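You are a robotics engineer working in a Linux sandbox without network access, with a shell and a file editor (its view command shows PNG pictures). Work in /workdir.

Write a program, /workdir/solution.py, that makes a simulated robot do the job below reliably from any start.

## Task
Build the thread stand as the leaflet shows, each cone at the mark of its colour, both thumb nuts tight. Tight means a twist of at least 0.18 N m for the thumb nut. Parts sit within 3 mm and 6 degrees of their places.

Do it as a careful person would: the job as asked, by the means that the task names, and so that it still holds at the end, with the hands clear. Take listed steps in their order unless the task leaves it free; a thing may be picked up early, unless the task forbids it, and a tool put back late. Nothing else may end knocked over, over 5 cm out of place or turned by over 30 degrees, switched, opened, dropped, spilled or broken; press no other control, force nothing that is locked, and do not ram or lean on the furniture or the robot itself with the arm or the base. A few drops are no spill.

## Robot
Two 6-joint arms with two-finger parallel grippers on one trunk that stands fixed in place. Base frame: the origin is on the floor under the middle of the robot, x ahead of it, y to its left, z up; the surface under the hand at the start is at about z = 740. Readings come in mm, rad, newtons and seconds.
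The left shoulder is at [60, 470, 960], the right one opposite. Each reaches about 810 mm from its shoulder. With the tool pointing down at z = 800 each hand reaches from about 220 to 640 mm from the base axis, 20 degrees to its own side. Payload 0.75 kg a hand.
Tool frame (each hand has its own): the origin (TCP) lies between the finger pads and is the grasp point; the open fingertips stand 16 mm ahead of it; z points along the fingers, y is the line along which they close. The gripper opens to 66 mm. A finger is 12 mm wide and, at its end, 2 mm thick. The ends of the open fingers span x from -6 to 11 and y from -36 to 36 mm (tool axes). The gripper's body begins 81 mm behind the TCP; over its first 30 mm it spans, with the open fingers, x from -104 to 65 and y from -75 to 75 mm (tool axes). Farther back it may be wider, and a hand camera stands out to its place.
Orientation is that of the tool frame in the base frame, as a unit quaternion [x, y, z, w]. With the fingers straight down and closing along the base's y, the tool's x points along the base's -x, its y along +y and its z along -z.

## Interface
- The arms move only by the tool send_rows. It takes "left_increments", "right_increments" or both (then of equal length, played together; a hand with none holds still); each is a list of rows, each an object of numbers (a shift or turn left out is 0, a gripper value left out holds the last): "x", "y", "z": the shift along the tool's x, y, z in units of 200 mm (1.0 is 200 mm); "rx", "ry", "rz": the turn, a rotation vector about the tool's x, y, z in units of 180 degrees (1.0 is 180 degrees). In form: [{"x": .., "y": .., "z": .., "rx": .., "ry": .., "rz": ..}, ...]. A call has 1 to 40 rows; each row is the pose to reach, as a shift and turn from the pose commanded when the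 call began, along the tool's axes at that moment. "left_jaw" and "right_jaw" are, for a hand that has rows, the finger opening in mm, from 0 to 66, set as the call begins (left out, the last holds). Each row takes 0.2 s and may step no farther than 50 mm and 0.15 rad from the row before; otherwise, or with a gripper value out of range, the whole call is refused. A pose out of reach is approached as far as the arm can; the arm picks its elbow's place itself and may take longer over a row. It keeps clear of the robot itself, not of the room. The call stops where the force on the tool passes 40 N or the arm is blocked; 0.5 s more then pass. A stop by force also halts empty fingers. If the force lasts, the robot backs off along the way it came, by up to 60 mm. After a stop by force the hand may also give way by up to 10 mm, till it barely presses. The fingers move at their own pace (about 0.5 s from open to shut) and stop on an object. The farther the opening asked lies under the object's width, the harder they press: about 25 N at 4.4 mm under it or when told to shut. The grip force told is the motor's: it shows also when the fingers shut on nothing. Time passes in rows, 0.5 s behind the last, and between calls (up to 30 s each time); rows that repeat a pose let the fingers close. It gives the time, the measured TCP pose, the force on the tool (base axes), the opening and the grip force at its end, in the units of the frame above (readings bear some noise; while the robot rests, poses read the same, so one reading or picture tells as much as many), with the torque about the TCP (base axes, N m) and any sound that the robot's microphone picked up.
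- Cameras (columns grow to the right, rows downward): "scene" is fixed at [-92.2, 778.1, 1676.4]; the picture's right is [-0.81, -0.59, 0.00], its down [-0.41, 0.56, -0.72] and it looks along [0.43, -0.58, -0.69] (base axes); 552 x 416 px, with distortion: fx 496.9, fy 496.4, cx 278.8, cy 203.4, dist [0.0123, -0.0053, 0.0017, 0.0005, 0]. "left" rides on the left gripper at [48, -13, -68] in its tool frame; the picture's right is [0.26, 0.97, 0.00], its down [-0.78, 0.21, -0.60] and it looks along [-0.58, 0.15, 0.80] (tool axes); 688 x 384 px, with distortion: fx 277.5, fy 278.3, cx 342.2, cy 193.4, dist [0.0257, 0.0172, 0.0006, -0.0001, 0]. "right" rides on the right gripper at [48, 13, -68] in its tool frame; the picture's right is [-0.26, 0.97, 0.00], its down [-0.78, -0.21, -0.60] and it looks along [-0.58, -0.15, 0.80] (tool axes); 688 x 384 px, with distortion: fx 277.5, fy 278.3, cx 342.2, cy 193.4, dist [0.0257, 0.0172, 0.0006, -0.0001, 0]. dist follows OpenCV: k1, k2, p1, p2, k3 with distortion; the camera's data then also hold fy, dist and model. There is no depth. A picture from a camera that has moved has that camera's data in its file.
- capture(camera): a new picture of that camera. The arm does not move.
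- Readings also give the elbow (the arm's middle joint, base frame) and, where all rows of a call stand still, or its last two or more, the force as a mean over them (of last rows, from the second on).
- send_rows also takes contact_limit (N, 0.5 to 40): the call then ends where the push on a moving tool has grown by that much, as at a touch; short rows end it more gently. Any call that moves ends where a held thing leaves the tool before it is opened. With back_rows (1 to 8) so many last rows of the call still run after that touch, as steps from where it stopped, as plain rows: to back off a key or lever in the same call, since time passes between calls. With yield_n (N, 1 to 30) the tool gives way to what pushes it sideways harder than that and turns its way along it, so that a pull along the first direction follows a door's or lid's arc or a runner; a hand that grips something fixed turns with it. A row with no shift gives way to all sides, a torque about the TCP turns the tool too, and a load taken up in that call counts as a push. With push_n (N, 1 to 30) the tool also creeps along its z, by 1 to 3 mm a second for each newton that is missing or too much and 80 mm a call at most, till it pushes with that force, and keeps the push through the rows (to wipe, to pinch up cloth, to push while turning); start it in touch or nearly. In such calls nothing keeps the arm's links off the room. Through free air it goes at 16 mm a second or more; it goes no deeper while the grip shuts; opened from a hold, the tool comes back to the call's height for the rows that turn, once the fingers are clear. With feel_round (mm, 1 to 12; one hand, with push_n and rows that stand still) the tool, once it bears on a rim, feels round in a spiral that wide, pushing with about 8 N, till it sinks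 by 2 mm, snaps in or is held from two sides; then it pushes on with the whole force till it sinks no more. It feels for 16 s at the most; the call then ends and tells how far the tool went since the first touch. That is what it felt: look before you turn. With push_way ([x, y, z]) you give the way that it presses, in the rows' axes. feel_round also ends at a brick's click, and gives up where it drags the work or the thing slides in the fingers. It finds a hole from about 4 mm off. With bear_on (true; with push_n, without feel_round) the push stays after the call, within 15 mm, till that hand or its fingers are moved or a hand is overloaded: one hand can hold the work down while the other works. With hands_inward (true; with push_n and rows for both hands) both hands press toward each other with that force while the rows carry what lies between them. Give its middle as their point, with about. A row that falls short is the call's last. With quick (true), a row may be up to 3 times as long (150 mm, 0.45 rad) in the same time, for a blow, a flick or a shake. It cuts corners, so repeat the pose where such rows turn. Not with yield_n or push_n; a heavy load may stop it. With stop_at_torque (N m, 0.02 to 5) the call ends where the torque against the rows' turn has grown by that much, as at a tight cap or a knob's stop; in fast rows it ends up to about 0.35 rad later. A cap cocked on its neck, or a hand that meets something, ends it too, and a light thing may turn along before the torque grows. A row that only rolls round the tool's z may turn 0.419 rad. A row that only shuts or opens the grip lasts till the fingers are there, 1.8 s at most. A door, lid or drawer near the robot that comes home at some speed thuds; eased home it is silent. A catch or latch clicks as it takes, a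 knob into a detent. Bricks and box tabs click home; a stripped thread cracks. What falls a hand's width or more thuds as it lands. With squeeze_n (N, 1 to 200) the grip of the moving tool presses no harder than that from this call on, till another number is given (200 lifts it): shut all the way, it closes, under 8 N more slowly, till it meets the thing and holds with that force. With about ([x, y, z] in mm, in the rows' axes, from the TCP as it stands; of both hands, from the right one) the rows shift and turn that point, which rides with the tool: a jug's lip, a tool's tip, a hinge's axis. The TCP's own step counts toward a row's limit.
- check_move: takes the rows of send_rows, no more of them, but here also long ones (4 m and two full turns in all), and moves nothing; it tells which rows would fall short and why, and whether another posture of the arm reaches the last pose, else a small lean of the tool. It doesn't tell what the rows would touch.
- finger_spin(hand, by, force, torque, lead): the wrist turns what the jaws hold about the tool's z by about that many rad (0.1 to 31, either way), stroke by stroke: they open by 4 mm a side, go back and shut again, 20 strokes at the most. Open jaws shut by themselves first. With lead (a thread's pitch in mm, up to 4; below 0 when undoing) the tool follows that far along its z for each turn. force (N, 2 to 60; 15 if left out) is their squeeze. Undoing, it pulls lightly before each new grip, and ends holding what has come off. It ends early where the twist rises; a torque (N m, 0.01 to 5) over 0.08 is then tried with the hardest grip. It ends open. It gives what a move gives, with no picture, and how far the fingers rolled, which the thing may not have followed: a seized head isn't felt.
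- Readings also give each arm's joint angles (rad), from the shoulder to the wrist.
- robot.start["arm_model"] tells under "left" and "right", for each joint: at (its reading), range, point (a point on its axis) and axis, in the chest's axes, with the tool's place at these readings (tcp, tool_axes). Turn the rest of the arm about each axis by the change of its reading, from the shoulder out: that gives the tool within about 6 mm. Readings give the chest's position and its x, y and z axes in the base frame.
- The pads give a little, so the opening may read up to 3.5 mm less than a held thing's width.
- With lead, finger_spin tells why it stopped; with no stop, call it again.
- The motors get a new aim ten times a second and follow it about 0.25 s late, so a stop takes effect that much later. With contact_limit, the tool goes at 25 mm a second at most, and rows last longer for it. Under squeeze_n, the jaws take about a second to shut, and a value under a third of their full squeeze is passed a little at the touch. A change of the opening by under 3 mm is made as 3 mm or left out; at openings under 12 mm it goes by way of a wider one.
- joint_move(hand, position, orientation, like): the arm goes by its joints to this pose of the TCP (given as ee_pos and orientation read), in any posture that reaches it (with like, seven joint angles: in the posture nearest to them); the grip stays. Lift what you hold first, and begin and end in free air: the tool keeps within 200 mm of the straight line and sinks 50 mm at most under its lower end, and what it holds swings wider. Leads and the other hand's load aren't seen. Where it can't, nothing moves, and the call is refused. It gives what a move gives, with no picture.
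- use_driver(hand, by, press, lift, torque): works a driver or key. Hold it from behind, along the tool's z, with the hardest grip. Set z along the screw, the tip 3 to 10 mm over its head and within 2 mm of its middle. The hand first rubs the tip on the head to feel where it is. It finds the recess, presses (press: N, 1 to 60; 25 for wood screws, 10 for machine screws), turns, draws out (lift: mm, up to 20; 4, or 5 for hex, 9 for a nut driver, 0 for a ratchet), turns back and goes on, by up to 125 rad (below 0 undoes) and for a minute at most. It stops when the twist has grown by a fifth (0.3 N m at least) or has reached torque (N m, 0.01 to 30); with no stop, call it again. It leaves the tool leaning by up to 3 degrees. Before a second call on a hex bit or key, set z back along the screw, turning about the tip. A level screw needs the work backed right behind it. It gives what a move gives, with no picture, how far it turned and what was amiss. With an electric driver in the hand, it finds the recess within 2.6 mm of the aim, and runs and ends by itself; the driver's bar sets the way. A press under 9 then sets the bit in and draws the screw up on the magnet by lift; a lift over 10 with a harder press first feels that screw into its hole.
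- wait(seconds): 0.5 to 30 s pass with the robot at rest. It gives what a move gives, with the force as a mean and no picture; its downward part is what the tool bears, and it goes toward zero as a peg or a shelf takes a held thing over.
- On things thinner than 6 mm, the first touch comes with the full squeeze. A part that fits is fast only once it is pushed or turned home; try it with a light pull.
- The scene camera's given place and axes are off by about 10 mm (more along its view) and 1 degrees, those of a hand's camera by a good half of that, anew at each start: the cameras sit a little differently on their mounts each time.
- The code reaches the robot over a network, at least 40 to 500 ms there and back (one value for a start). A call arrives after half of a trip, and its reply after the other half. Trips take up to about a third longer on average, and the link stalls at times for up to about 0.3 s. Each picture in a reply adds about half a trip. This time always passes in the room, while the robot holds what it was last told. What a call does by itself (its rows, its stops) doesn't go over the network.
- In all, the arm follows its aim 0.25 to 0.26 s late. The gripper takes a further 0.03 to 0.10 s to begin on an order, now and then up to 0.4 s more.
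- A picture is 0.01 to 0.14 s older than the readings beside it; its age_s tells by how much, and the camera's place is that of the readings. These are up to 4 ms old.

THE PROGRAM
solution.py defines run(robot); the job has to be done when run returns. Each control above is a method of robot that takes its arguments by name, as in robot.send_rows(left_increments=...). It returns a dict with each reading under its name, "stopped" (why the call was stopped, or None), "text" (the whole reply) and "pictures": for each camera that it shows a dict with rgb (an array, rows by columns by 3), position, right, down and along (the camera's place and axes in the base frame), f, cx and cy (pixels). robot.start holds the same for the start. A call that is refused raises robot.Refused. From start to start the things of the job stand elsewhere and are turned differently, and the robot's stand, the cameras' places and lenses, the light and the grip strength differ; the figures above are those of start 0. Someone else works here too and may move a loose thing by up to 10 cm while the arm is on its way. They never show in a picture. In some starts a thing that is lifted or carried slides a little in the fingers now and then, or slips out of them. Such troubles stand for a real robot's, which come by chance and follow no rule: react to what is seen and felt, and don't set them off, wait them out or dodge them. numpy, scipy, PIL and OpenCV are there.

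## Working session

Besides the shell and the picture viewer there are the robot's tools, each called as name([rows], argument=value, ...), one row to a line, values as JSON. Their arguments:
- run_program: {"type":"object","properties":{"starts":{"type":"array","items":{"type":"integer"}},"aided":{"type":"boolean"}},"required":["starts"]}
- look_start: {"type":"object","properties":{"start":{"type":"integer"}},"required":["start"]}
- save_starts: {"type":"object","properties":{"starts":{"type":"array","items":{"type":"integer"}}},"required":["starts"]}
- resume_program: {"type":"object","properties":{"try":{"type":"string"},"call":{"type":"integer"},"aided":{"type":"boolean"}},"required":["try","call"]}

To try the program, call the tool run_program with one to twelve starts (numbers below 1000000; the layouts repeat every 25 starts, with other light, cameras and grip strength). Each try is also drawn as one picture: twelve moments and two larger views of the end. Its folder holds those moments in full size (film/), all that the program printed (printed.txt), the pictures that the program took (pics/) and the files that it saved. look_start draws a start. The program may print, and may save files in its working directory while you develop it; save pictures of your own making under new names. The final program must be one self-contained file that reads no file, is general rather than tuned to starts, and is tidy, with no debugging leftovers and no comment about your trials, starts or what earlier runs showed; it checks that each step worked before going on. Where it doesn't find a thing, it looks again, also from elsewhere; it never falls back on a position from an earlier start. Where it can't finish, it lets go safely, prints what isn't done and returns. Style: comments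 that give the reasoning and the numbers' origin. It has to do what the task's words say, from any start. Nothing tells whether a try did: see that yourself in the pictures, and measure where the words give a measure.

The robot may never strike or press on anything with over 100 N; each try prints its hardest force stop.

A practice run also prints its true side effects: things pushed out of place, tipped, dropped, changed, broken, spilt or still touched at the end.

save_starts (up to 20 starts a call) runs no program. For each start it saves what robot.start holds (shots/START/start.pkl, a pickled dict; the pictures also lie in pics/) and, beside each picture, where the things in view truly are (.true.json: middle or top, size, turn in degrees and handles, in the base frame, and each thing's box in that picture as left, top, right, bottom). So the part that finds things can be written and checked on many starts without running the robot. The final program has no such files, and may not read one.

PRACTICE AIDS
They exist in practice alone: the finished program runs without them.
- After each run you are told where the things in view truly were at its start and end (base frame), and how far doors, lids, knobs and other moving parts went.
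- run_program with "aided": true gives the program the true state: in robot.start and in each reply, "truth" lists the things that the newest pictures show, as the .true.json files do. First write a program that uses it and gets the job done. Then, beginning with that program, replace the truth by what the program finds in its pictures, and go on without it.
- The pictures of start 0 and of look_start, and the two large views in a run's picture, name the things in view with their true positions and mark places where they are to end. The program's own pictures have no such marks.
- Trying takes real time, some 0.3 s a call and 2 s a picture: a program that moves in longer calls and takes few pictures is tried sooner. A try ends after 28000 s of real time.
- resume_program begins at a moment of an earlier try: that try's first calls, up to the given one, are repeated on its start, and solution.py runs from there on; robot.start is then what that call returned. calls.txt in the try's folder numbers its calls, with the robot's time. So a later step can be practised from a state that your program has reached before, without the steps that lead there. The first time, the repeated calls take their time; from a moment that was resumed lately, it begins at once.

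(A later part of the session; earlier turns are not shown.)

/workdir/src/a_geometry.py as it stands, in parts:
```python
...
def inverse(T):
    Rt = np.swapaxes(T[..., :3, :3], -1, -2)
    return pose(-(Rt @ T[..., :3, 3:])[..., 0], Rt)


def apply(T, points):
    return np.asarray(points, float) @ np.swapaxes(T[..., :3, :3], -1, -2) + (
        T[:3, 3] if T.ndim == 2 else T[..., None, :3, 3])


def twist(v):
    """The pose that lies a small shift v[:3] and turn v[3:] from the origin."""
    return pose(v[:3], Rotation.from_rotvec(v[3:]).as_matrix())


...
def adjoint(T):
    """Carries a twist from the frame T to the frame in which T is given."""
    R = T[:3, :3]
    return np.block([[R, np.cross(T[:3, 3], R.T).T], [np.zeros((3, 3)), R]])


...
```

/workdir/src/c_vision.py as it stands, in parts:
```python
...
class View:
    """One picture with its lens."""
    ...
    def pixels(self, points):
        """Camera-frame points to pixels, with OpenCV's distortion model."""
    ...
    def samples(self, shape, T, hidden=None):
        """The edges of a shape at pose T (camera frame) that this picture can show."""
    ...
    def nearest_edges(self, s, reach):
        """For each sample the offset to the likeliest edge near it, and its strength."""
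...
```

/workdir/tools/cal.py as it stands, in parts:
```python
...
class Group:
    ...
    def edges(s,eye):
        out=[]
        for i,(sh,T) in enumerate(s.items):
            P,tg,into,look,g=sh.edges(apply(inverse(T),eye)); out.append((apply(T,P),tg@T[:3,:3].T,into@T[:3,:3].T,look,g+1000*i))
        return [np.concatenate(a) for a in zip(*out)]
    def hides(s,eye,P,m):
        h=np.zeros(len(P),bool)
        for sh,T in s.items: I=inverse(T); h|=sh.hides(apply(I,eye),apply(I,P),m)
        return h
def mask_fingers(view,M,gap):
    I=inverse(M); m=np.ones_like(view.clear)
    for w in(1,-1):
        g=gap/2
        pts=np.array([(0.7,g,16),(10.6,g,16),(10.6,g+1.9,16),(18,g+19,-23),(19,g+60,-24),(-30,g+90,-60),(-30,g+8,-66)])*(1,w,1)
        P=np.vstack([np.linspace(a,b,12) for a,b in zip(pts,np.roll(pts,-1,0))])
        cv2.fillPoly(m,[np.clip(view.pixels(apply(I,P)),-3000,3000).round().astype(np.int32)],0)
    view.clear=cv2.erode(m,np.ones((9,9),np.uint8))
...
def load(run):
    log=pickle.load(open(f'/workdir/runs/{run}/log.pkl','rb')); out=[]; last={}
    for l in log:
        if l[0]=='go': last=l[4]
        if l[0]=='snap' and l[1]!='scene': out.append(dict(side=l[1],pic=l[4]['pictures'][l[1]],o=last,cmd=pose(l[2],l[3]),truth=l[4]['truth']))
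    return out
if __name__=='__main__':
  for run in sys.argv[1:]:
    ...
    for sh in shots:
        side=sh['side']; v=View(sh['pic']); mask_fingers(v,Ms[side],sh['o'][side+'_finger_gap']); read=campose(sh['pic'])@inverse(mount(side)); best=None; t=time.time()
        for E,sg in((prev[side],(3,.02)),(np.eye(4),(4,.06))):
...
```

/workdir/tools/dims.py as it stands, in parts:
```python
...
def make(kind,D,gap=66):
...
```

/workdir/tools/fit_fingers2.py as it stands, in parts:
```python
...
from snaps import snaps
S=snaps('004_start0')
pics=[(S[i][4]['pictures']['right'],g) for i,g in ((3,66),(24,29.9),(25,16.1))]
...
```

View /workdir/v/a.png

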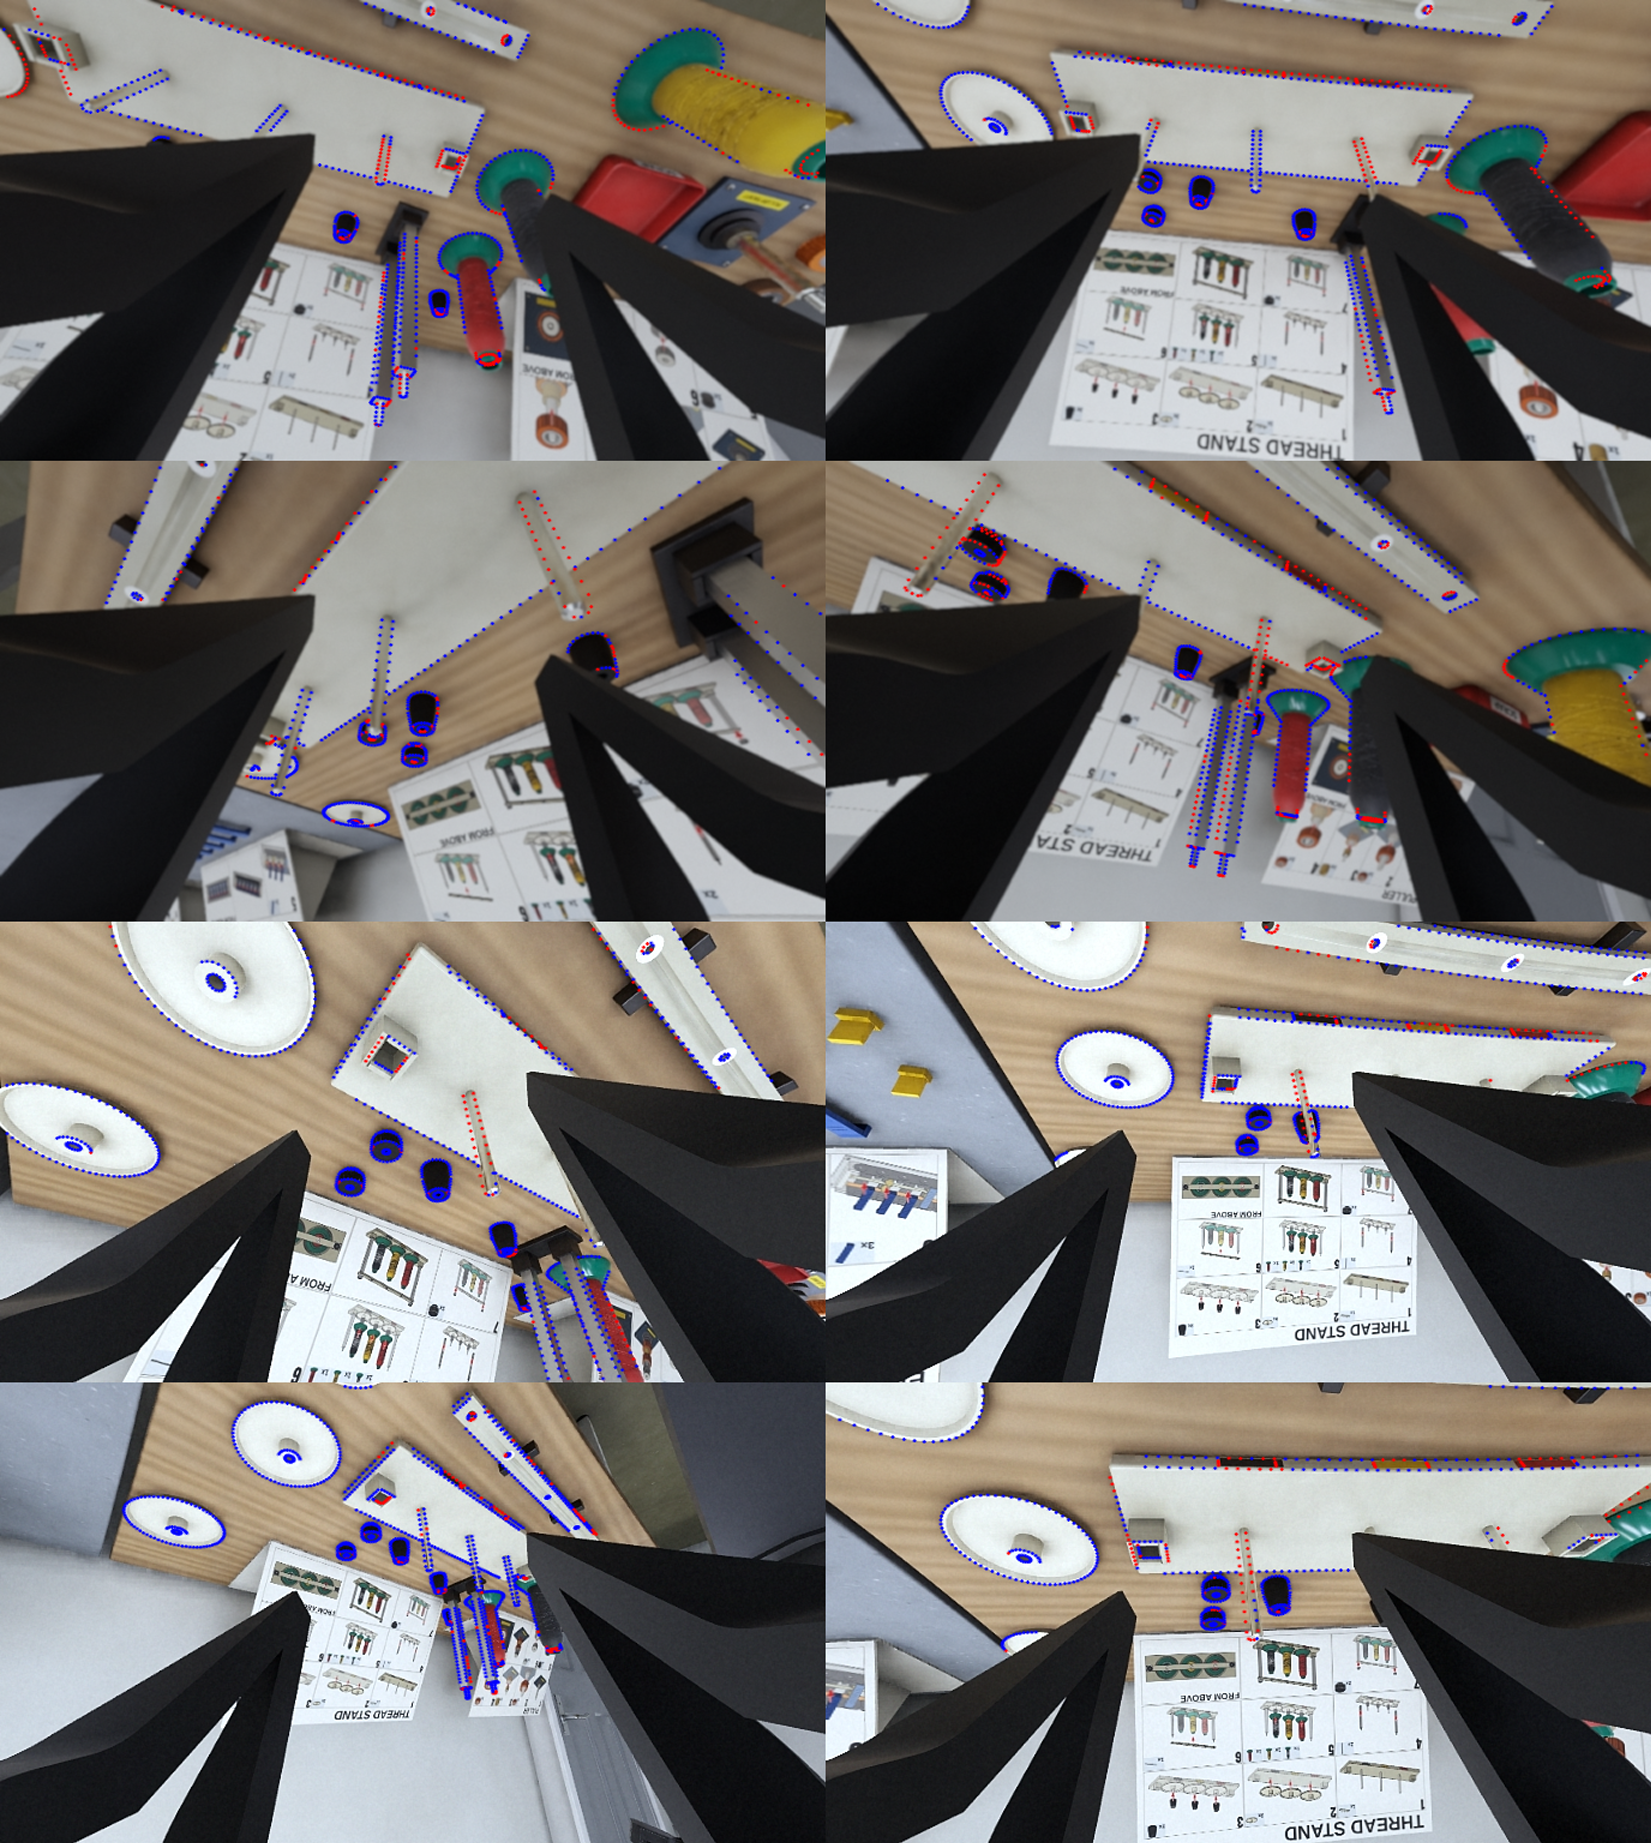

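```bash
cd /workdir; python3 tools/cal.py 005_start2 005_start5 005_start8 004_start0 > v/cal.txt; grep -A1 '\[np' v/cal.txt | grep -v '^--' | grep -v np; awk '$2<0.5 && $2>0' v/cal.txt
cat > tools/batch.py <<'EOF'
exec(open('/workdir/tools/cal.py').read().split("if __name__")[0])
import os
runs=['005_start0','005_start2','005_start5','005_start8','004_start0']
data=[pickle.load(open(f'/workdir/v/{r}.pkl','rb')) for r in runs]
PFX={'foot':('f_','sp','so','mk'),'dish':('d_',),'holder':('h_',),'nut':('n_',),'post':('p_',),'cone':('c_',),'bar':('b_',)}
fixed={'sp_tip','d_floor','d_rb','c_z2','c_z3','c_r3','c_z1','sp_top','p_top','h_cyl','so_ch'}
keys=[k for k in D if k[:2]!='g_' and k not in fixed]; D0=dict(D)
D.update(sp=114,so=186)
if os.path.exists('/workdir/v/D.pkl'): D.update({k:v for k,v in pickle.load(open('/workdir/v/D.pkl','rb')).items() if k in keys})
shots=[]
for ri,(ss,things) in enumerate(data):
    for k,s in enumerate(ss):
        if s['support']>.45:
            s['view']=View(s['pic']); mask_fingers(s['view'],s['M'],s['o'][s['side']+'_finger_gap']); s['ri']=ri; s['cam']=s['true']@s['M']; s['k']=k
            s['view'].rgb=s['view'].rgb.astype(np.float16); shots.append(s)
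TH=[[[k,T.copy(),np.zeros(6)] for k,T in d[1]] for d in data]
tidx={};n=len(keys)
for ri,t in enumerate(TH):
    for j in range(len(t)): tidx[ri,j]=n; n+=6
for it in range(int(sys.argv[1])):
    reach=max(2,5-it)
    shp={k:make(k,D) for k in PFX}; dsh={k:{kk:make(k,{**D,kk:D[kk]+1e-3}) for kk in keys if kk.startswith(PFX[k])} for k in PFX}
    H=np.zeros((n,n)); b=np.zeros(n); back=[]; stats={}
    for s in shots:
        v=s['view']; v.rgb=v.rgb.astype(np.float32); I=inverse(s['cam']); G=Group([(shp[k],I@T) for k,T,_ in TH[s['ri']]])
        Hc=np.eye(6)*1e-4; bc=np.zeros(6); Hx=np.zeros((6,n))
        for j,(k,T,_) in enumerate(TH[s['ri']]):
            if s['ri']==4 and k=='foot' and s['k']>10: continue
            Tc=I@T; others=Group([x for i,x in enumerate(G.items) if i!=j])
            S=v.samples(shp[k],Tc,lambda P:others.hides(np.zeros(3),P,2))
            if S is None: continue
            o,w=v.nearest_edges(S,reach); noise=0.2*S.count/S.free+S.count*(.25**2+(.1*277/S.depth)**2)
            w=np.minimum(2*w,1)/(1+(2.5*o/reach)**2)**2/noise
            eye=inverse(Tc)[:3,3]; P0=shp[k].edges(eye)[0]; uv0=v.pixels(apply(Tc,P0)); ii=np.array([np.argmin(np.abs(uv0-u).sum(1)) for u in S.uv])
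            J=np.zeros((len(o),n)); J[:,tidx[s['ri'],j]:tidx[s['ri'],j]+6]=S.across
            for kk,sh in dsh[k].items():
                P1=sh.edges(eye)[0]
                if len(P1)==len(P0): J[:,keys.index(kk)]=((v.pixels(apply(Tc,P1[ii]))-S.uv)*S.normal).sum(1)*1e3*(1 if s['side']=='right' else 1)
            Jc=-S.across@adjoint(inverse(Tc)); nz=np.flatnonzero(np.abs(J).sum(0)); Jn=J[:,nz]
            H[np.ix_(nz,nz)]+=Jn.T@(w[:,None]*Jn); b[nz]+=Jn.T@(w*o); Hc+=Jc.T@(w[:,None]*Jc); bc+=Jc.T@(w*o); Hx[:,nz]+=Jc.T@(w[:,None]*Jn)
            stats.setdefault(k,[]).append(np.abs(o[w>0]))
        Hi=np.linalg.inv(Hc); H-=Hx.T@Hi@Hx; b-=Hx.T@Hi@bc; back.append((Hi,Hx,bc)); s['cov']=Hi; v.rgb=v.rgb.astype(np.float16)
    for i,k in enumerate(keys): H[i,i]+=1/9; b[i]+=(D0[k]-D[k])/9
    for (ri,j),i in tidx.items():
        k,T,acc=TH[ri][j]; sg=np.array([.3,.3,.01,1e-4,1e-4,.005]) if k!='post' else np.array([.5,.5,.1,.01,.01,.01])
        H[range(i,i+6),range(i,i+6)]+=1/sg**2; b[i:i+6]-=acc/sg**2
    x=np.linalg.solve(H,b); sd=np.sqrt(np.diag(np.linalg.inv(H)))
    for i,k in enumerate(keys): D[k]+=x[i]
    for (ri,j),i in tidx.items(): TH[ri][j][1]=TH[ri][j][1]@twist(x[i:i+6]); TH[ri][j][2]+=x[i:i+6]
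    for s,(Hi,Hx,bc) in zip(shots,back): s['cam']=s['cam']@twist(Hi@(bc-Hx@x)); s['true']=s['cam']@inverse(s['M'])
    print(it,{k:round(float(np.median(np.concatenate(v))),2) for k,v in stats.items()},flush=True)
print(' '.join('%s=%.2f(%.2f)'%(k,D[k],sd[i]) for i,k in enumerate(keys)))
for t in TH: print([t_[2]*[1,1,1,57,57,57] for t_ in t if t_[0]=='post'])
pickle.dump(D,open('/workdir/v/D.pkl','wb'))
for s in shots: del s['view']
for r,d,t in zip(runs,data,TH): pickle.dump((d[0],[(k,T) for k,T,_ in t]),open(f'/workdir/v/{r}b.pkl','wb'))
EOF
time python3 tools/batch.py 9
```

```text
[-5.12 -4.42 -3.54  0.28 -0.27  0.46] [0.06 0.03 0.04 0.01 0.02 0.03]
[-2.02 -4.16  0.09  0.19 -0.16 -0.55] [0.02 0.02 0.02 0.01 0.01 0.02]
[ 3.85 -2.61 -8.21  0.09  0.39  0.36] [0.06 0.08 0.15 0.01 0.03 0.06]
[-4.27 -3.58 -1.47  0.04 -0.31 -0.51] [0.01 0.02 0.06 0.   0.   0.02]
[-1.63  2.32 -1.21  0.   -0.09  0.33] [0.03 0.03 0.05 0.01 0.02 0.02]
[-1.85  2.2   6.05 -0.   -0.19  0.25] [0.13 0.1  0.37 0.   0.   0.04]
[-4.72  0.15  1.14  0.02 -0.16  0.38] [0.04 0.02 0.04 0.02 0.02 0.02]
[-1.33 -3.22 -1.73  0.2   0.12  0.19] [0.01 0.03 0.03 0.01 0.01 0.01]
[-4.72  0.15  1.14  0.02 -0.16  0.38] [0.04 0.02 0.04 0.02 0.02 0.02]
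left 0.46 86 [-1.45 -1.62  3.63 -1.78 -3.3  -1.37] 0.08s
left 0.47 111 [-4.28  0.37  9.46 -0.97 -2.97 -1.16] 0.11s
left 0.40 61 [  4.09 -15.11  -0.15   1.41  -2.6   -1.46] 0.11s
0 {'foot': 0.61, 'post': 0.33, 'holder': 0.43, 'cone': 0.79, 'dish': 0.28, 'bar': 0.45, 'nut': 0.41}
1 {'foot': 0.37, 'post': 0.24, 'holder': 0.22, 'cone': 0.46, 'dish': 0.16, 'bar': 0.2, 'nut': 0.29}
2 {'foot': 0.31, 'post': 0.23, 'holder': 0.21, 'cone': 0.36, 'dish': 0.15, 'bar': 0.18, 'nut': 0.27}
3 {'foot': 0.26, 'post': 0.22, 'holder': 0.2, 'cone': 0.33, 'dish': 0.15, 'bar': 0.17, 'nut': 0.26}
4 {'foot': 0.23, 'post': 0.21, 'holder': 0.19, 'cone': 0.31, 'dish': 0.15, 'bar': 0.17, 'nut': 0.25}
5 {'foot': 0.22, 'post': 0.21, 'holder': 0.19, 'cone': 0.31, 'dish': 0.15, 'bar': 0.17, 'nut': 0.25}
6 {'foot': 0.22, 'post': 0.21, 'holder': 0.19, 'cone': 0.3, 'dish': 0.15, 'bar': 0.17, 'nut': 0.25}
7 {'foot': 0.21, 'post': 0.21, 'holder': 0.19, 'cone': 0.3, 'dish': 0.15, 'bar': 0.17, 'nut': 0.25}
8 {'foot': 0.21, 'post': 0.21, 'holder': 0.19, 'cone': 0.3, 'dish': 0.15, 'bar': 0.17, 'nut': 0.25}
f_top=14.26(0.04) f_bot=4.36(0.08) f_hx=57.83(0.02) f_hy=204.70(0.04) sp=109.97(0.03) sp_r=3.95(0.01) so=186.88(0.04) so_h=13.00(3.00) so_top=38.81(0.05) so_in=9.57(0.04) mk=22.03(0.03) d_r=53.64(0.02) d_rim=7.87(0.05) d_hub=10.52(0.02) d_top=20.01(0.05) d_hole=4.26(0.02) h_r=14.02(0.01) h_rt=10.75(0.02) h_top=33.61(0.03) h_hole=3.86(0.02) n_r=13.73(0.01) n_top=18.17(0.04) n_low=5.97(0.06) n_col=8.08(0.05) n_hole=2.88(0.02) p_h=8.03(0.02) p_sh=214.88(0.06) p_r=2.09(0.04) c_r=45.98(0.02) c_z0=0.33(0.06) c_r1=25.44(0.08) c_t=23.34(0.04) c_t1=23.43(0.05) c_r4=13.04(0.04) c_top=169.36(0.09) c_hole=10.27(0.05) b_hx=11.96(0.01) b_hy=201.82(0.05) b_t=7.72(0.04) b_hole=3.41(0.02) b_so=186.78(0.05) b_eye=110.02(0.04) b_er=1.96(0.02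)
[array([ 0.04, -0.04,  0.03, -0.01, -0.04, -0.79]), array([ 0.43,  0.42, -0.01, -0.05,  0.13, -0.65])]
[array([ 0.02, -0.1 ,  0.05, -0.13, -0.1 , -0.6 ]), array([-0.26,  0.16,  0.  , -0.01,  0.05, -0.8 ])]
[array([ 0.05, -0.06,  0.04, -0.01, -0.05, -0.66]), array([ 0.11,  0.07,  0.05, -0.03,  0.  , -0.32])]
[array([ 0.09, -0.22,  0.04, -0.02,  0.09, -0.47]), array([ 0.01, -0.27,  0.03,  0.12,  0.04, -0.35])]
[array([-0.17, -0.15,  0.05,  0.07,  0.02, -0.47]), array([ 0.25, -0.08,  0.01,  0.01,  0.05, -0.49])]
real	1m38.769s
user	3m14.607s
sys	0m0.508s
```

```bash
cd /workdir && ls -la . src tools v runs && cat src/a_geometry.py
```

```text
.:
total 44
drwxr-xr-x  9 agent agent 4096 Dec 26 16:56 .
drwxr-xr-x 22 root  root  4096 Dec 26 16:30 ..
drwxr-xr-x  2 agent agent 4096 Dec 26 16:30 pics
drwxr-xr-x  9 agent agent 4096 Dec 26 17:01 runs
drwxr-xr-x 22 agent agent 4096 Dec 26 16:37 shots
-rw-r--r--  1 agent agent 4545 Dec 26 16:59 solution.py
drwxr-xr-x  2 agent agent 4096 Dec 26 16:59 src
drwxr-xr-x  3 agent agent 4096 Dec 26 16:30 start0
drwxr-xr-x  2 agent agent 4096 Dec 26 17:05 tools
drwxr-xr-x  2 agent agent 4096 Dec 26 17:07 v

runs:
total 36
drwxr-xr-x 9 agent agent 4096 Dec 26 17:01 .
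drwxr-xr-x 9 agent agent 4096 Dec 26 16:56 ..
drwxr-xr-x 3 agent agent 4096 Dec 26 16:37 002_start1
drwxr-xr-x 4 agent agent 4096 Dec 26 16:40 003_start1
drwxr-xr-x 4 agent agent 4096 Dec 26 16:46 004_start0
drwxr-xr-x 4 agent agent 4096 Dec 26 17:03 005_start0
drwxr-xr-x 4 agent agent 4096 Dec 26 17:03 005_start2
drwxr-xr-x 4 agent agent 4096 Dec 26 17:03 005_start5
drwxr-xr-x 4 agent agent 4096 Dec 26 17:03 005_start8

src:
total 36
drwxr-xr-x 2 agent agent  4096 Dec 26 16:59 .
drwxr-xr-x 9 agent agent  4096 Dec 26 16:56 ..
-rw-r--r-- 1 agent agent  4528 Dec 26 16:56 a_geometry.py
-rw-r--r-- 1 agent agent  6727 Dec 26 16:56 b_shapes.py
-rw-r--r-- 1 agent agent 10789 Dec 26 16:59 c_vision.py

tools:
total 72
drwxr-xr-x 2 agent agent 4096 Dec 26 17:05 .
drwxr-xr-x 9 agent agent 4096 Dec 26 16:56 ..
-rw-r--r-- 1 agent agent 3242 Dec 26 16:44 base.py
-rw-r--r-- 1 agent agent 3977 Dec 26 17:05 batch.py
-rw-r--r-- 1 agent agent 3942 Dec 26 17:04 cal.py
-rw-r--r-- 1 agent agent 3662 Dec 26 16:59 dims.py
-rw-r--r-- 1 agent agent  864 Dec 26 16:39 e1.py
-rw-r--r-- 1 agent agent 1352 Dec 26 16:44 e2.py
-rw-r--r-- 1 agent agent 1303 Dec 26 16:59 e3.py
-rw-r--r-- 1 agent agent 3096 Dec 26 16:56 fit_fingers.py
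-rw-r--r-- 1 agent agent 1640 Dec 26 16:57 fit_fingers2.py
-rw-r--r-- 1 agent agent 4189 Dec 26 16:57 fit_fingers3.py
-rw-r--r-- 1 agent agent  917 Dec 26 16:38 mont.py
-rw-r--r-- 1 agent agent 2128 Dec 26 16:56 off.py
-rw-r--r-- 1 agent agent 4336 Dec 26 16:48 sfm.py
-rw-r--r-- 1 agent agent  539 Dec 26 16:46 snaps.py

v:
total 285740
drwxr-xr-x 2 agent agent     4096 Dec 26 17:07 .
drwxr-xr-x 9 agent agent     4096 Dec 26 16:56 ..
-rw-r--r-- 1 agent agent 29608537 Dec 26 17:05 004_start0.pkl
-rw-r--r-- 1 agent agent 29627040 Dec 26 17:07 004_start0b.pkl
-rw-r--r-- 1 agent agent 27207434 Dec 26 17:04 005_start0.pkl
-rw-r--r-- 1 agent agent 27224908 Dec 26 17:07 005_start0b.pkl
-rw-r--r-- 1 agent agent 28007638 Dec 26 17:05 005_start2.pkl
-rw-r--r-- 1 agent agent 28025625 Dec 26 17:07 005_start2b.pkl
-rw-r--r-- 1 agent agent 26407304 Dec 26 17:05 005_start5.pkl
-rw-r--r-- 1 agent agent 26424265 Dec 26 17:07 005_start5b.pkl
-rw-r--r-- 1 agent agent 32008239 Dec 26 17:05 005_start8.pkl
-rw-r--r-- 1 agent agent 32028791 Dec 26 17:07 005_start8b.pkl
-rw-r--r-- 1 agent agent     1558 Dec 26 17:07 D.pkl
-rw-r--r-- 1 agent agent  4305012 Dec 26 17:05 a.png
-rw-r--r-- 1 agent agent  1627695 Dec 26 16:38 b.png
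-rw-r--r-- 1 agent agent     9851 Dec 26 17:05 cal.txt
-rw-r--r-- 1 agent agent     4373 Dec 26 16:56 fing.pkl
-rw-r--r-- 1 agent agent     1826 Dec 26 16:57 fl.pkl
-rw-r--r-- 1 agent agent    26984 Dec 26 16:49 sfm.pkl
import cv2
import numpy as np
from scipy.spatial.transform import Rotation

# ----------------------------------------------------------------------------
# Poses and the arm's kinematics.  Lengths are mm, angles rad, poses 4 x 4.
# ----------------------------------------------------------------------------

TABLE_Z = 740.0
UP = np.array([0.0, 0.0, 1.0])
DEG = np.pi / 180

# Link lengths and joint ranges as robot.start["arm_model"] gives them.  The
# elbow is used only on the upper side of the straight arm (0.196 rad).
SHOULDER = {"left": np.array([60.0, 470.0, 960.0]), "right": np.array([60.0, -470.0, 960.0])}
UPPER_ARM = np.array([59.55, 0.0, 300.0])
FOREARM = 300.0
WRIST_TO_TCP = 199.8
JOINT_LOW = np.array([-3.054, -1.815, 0.196, -3.054, -1.833, -3.054])
JOINT_HIGH = np.array([3.054, 1.222, 3.107, 3.054, 2.199, 3.054])


def unit(v):
    return v / np.maximum(np.linalg.norm(v, axis=-1, keepdims=True), 1e-12)


def wrap(angle, period=2 * np.pi):
    return (angle + period / 2) % period - period / 2


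def turn(axis, angle):
    """Rotation matrices about base axis 0, 1 or 2; angle may be an array."""
    c, s = np.cos(angle), np.sin(angle)
    i, j = (axis + 1) % 3, (axis + 2) % 3
    R = np.zeros(np.shape(angle) + (3, 3))
    R[..., axis, axis] = 1
    R[..., i, i], R[..., i, j], R[..., j, i], R[..., j, j] = c, -s, s, c
    return R


def pose(p=(0, 0, 0), R=np.eye(3)):
    p, R = np.asarray(p, float), np.asarray(R)
    T = np.zeros(np.broadcast_shapes(p.shape[:-1], R.shape[:-2]) + (4, 4))
    T[..., :3, :3], T[..., :3, 3], T[..., 3, 3] = R, p, 1
    return T


def inverse(T):
    Rt = np.swapaxes(T[..., :3, :3], -1, -2)
    return pose(-(Rt @ T[..., :3, 3:])[..., 0], Rt)


def apply(T, points):
    return np.asarray(points, float) @ np.swapaxes(T[..., :3, :3], -1, -2) + (
        T[:3, 3] if T.ndim == 2 else T[..., None, :3, 3])


def twist(v):
    """The pose that lies a small shift v[:3] and turn v[3:] from the origin."""
    return pose(v[:3], Rotation.from_rotvec(v[3:]).as_matrix())


def untwist(T):
    return np.r_[T[:3, 3], Rotation.from_matrix(T[:3, :3]).as_rotvec()]


def adjoint(T):
    """Carries a twist from the frame T to the frame in which T is given."""
    R = T[:3, :3]
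    return np.block([[R, np.cross(T[:3, 3], R.T).T], [np.zeros((3, 3)), R]])


def shifted(T, by):
    return pose(T[..., :3, 3] + by, T[..., :3, :3])


def yaw_of(T):
    return np.arctan2(T[1, 0], T[0, 0])


def tilt_of(T):
    return np.arccos(np.clip(T[2, 2], -1, 1))


def leaning(azimuth, lean):
    """Tool axes with the closing line level and the fingers pointing down,
    leaned toward the azimuth.  The camera is on the side they lean away from."""
    return turn(2, azimuth) @ turn(1, np.pi - np.asarray(lean))


def link_poses(side, q):
    """Frames of the upper arm, forearm, lower forearm and tool; q is (..., 6)."""
    upper = turn(2, q[..., 0]) @ turn(1, q[..., 1])
    fore = upper @ turn(1, q[..., 2])
    lower = fore @ turn(2, q[..., 3])
    tool = lower @ turn(1, q[..., 4]) @ turn(2, q[..., 5])
    elbow = SHOULDER[side] + upper @ UPPER_ARM
    wrist = elbow + FOREARM * fore[..., 2]
    return (pose(SHOULDER[side], upper), pose(elbow, fore), pose(wrist, lower),
            pose(wrist + WRIST_TO_TCP * tool[..., 2], tool))


def forward(side, q):
    return link_poses(side, q)[3]


def joints_for(side, T):
    """Joint angles for tool poses (wrist pitched down); NaN beyond the reach."""
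    w = T[..., :3, 3] - WRIST_TO_TCP * T[..., :3, 2] - SHOULDER[side]
    upper, crank = np.linalg.norm(UPPER_ARM), np.arctan2(UPPER_ARM[0], UPPER_ARM[2])
    cosine = ((w * w).sum(-1) - upper ** 2 - FOREARM ** 2) / (2 * upper * FOREARM)
    bend = np.arccos(np.where(np.abs(cosine) <= 1, cosine, np.nan))
    waist = np.arctan2(w[..., 1], w[..., 0])
    shoulder = (np.arctan2(np.hypot(w[..., 0], w[..., 1]), w[..., 2]) - crank
                - np.arctan2(FOREARM * np.sin(bend), upper + FOREARM * np.cos(bend)))
    fore = turn(2, waist) @ turn(1, shoulder + bend + crank)
    M = np.swapaxes(fore, -1, -2) @ T[..., :3, :3]
    return np.stack([waist, shoulder, bend + crank, np.arctan2(M[..., 1, 2], M[..., 0, 2]),
                     np.arccos(np.clip(M[..., 2, 2], -1, 1)),
                     np.arctan2(M[..., 2, 1], -M[..., 2, 0])], -1)


def jacobian(side, q):
    """The tool's twist, in its own frame, for each joint's turn."""
    back = inverse(forward(side, q))
    return np.array([untwist(back @ forward(side, q + step)) for step in 1e-4 * np.eye(6)]).T / 1e-4
```

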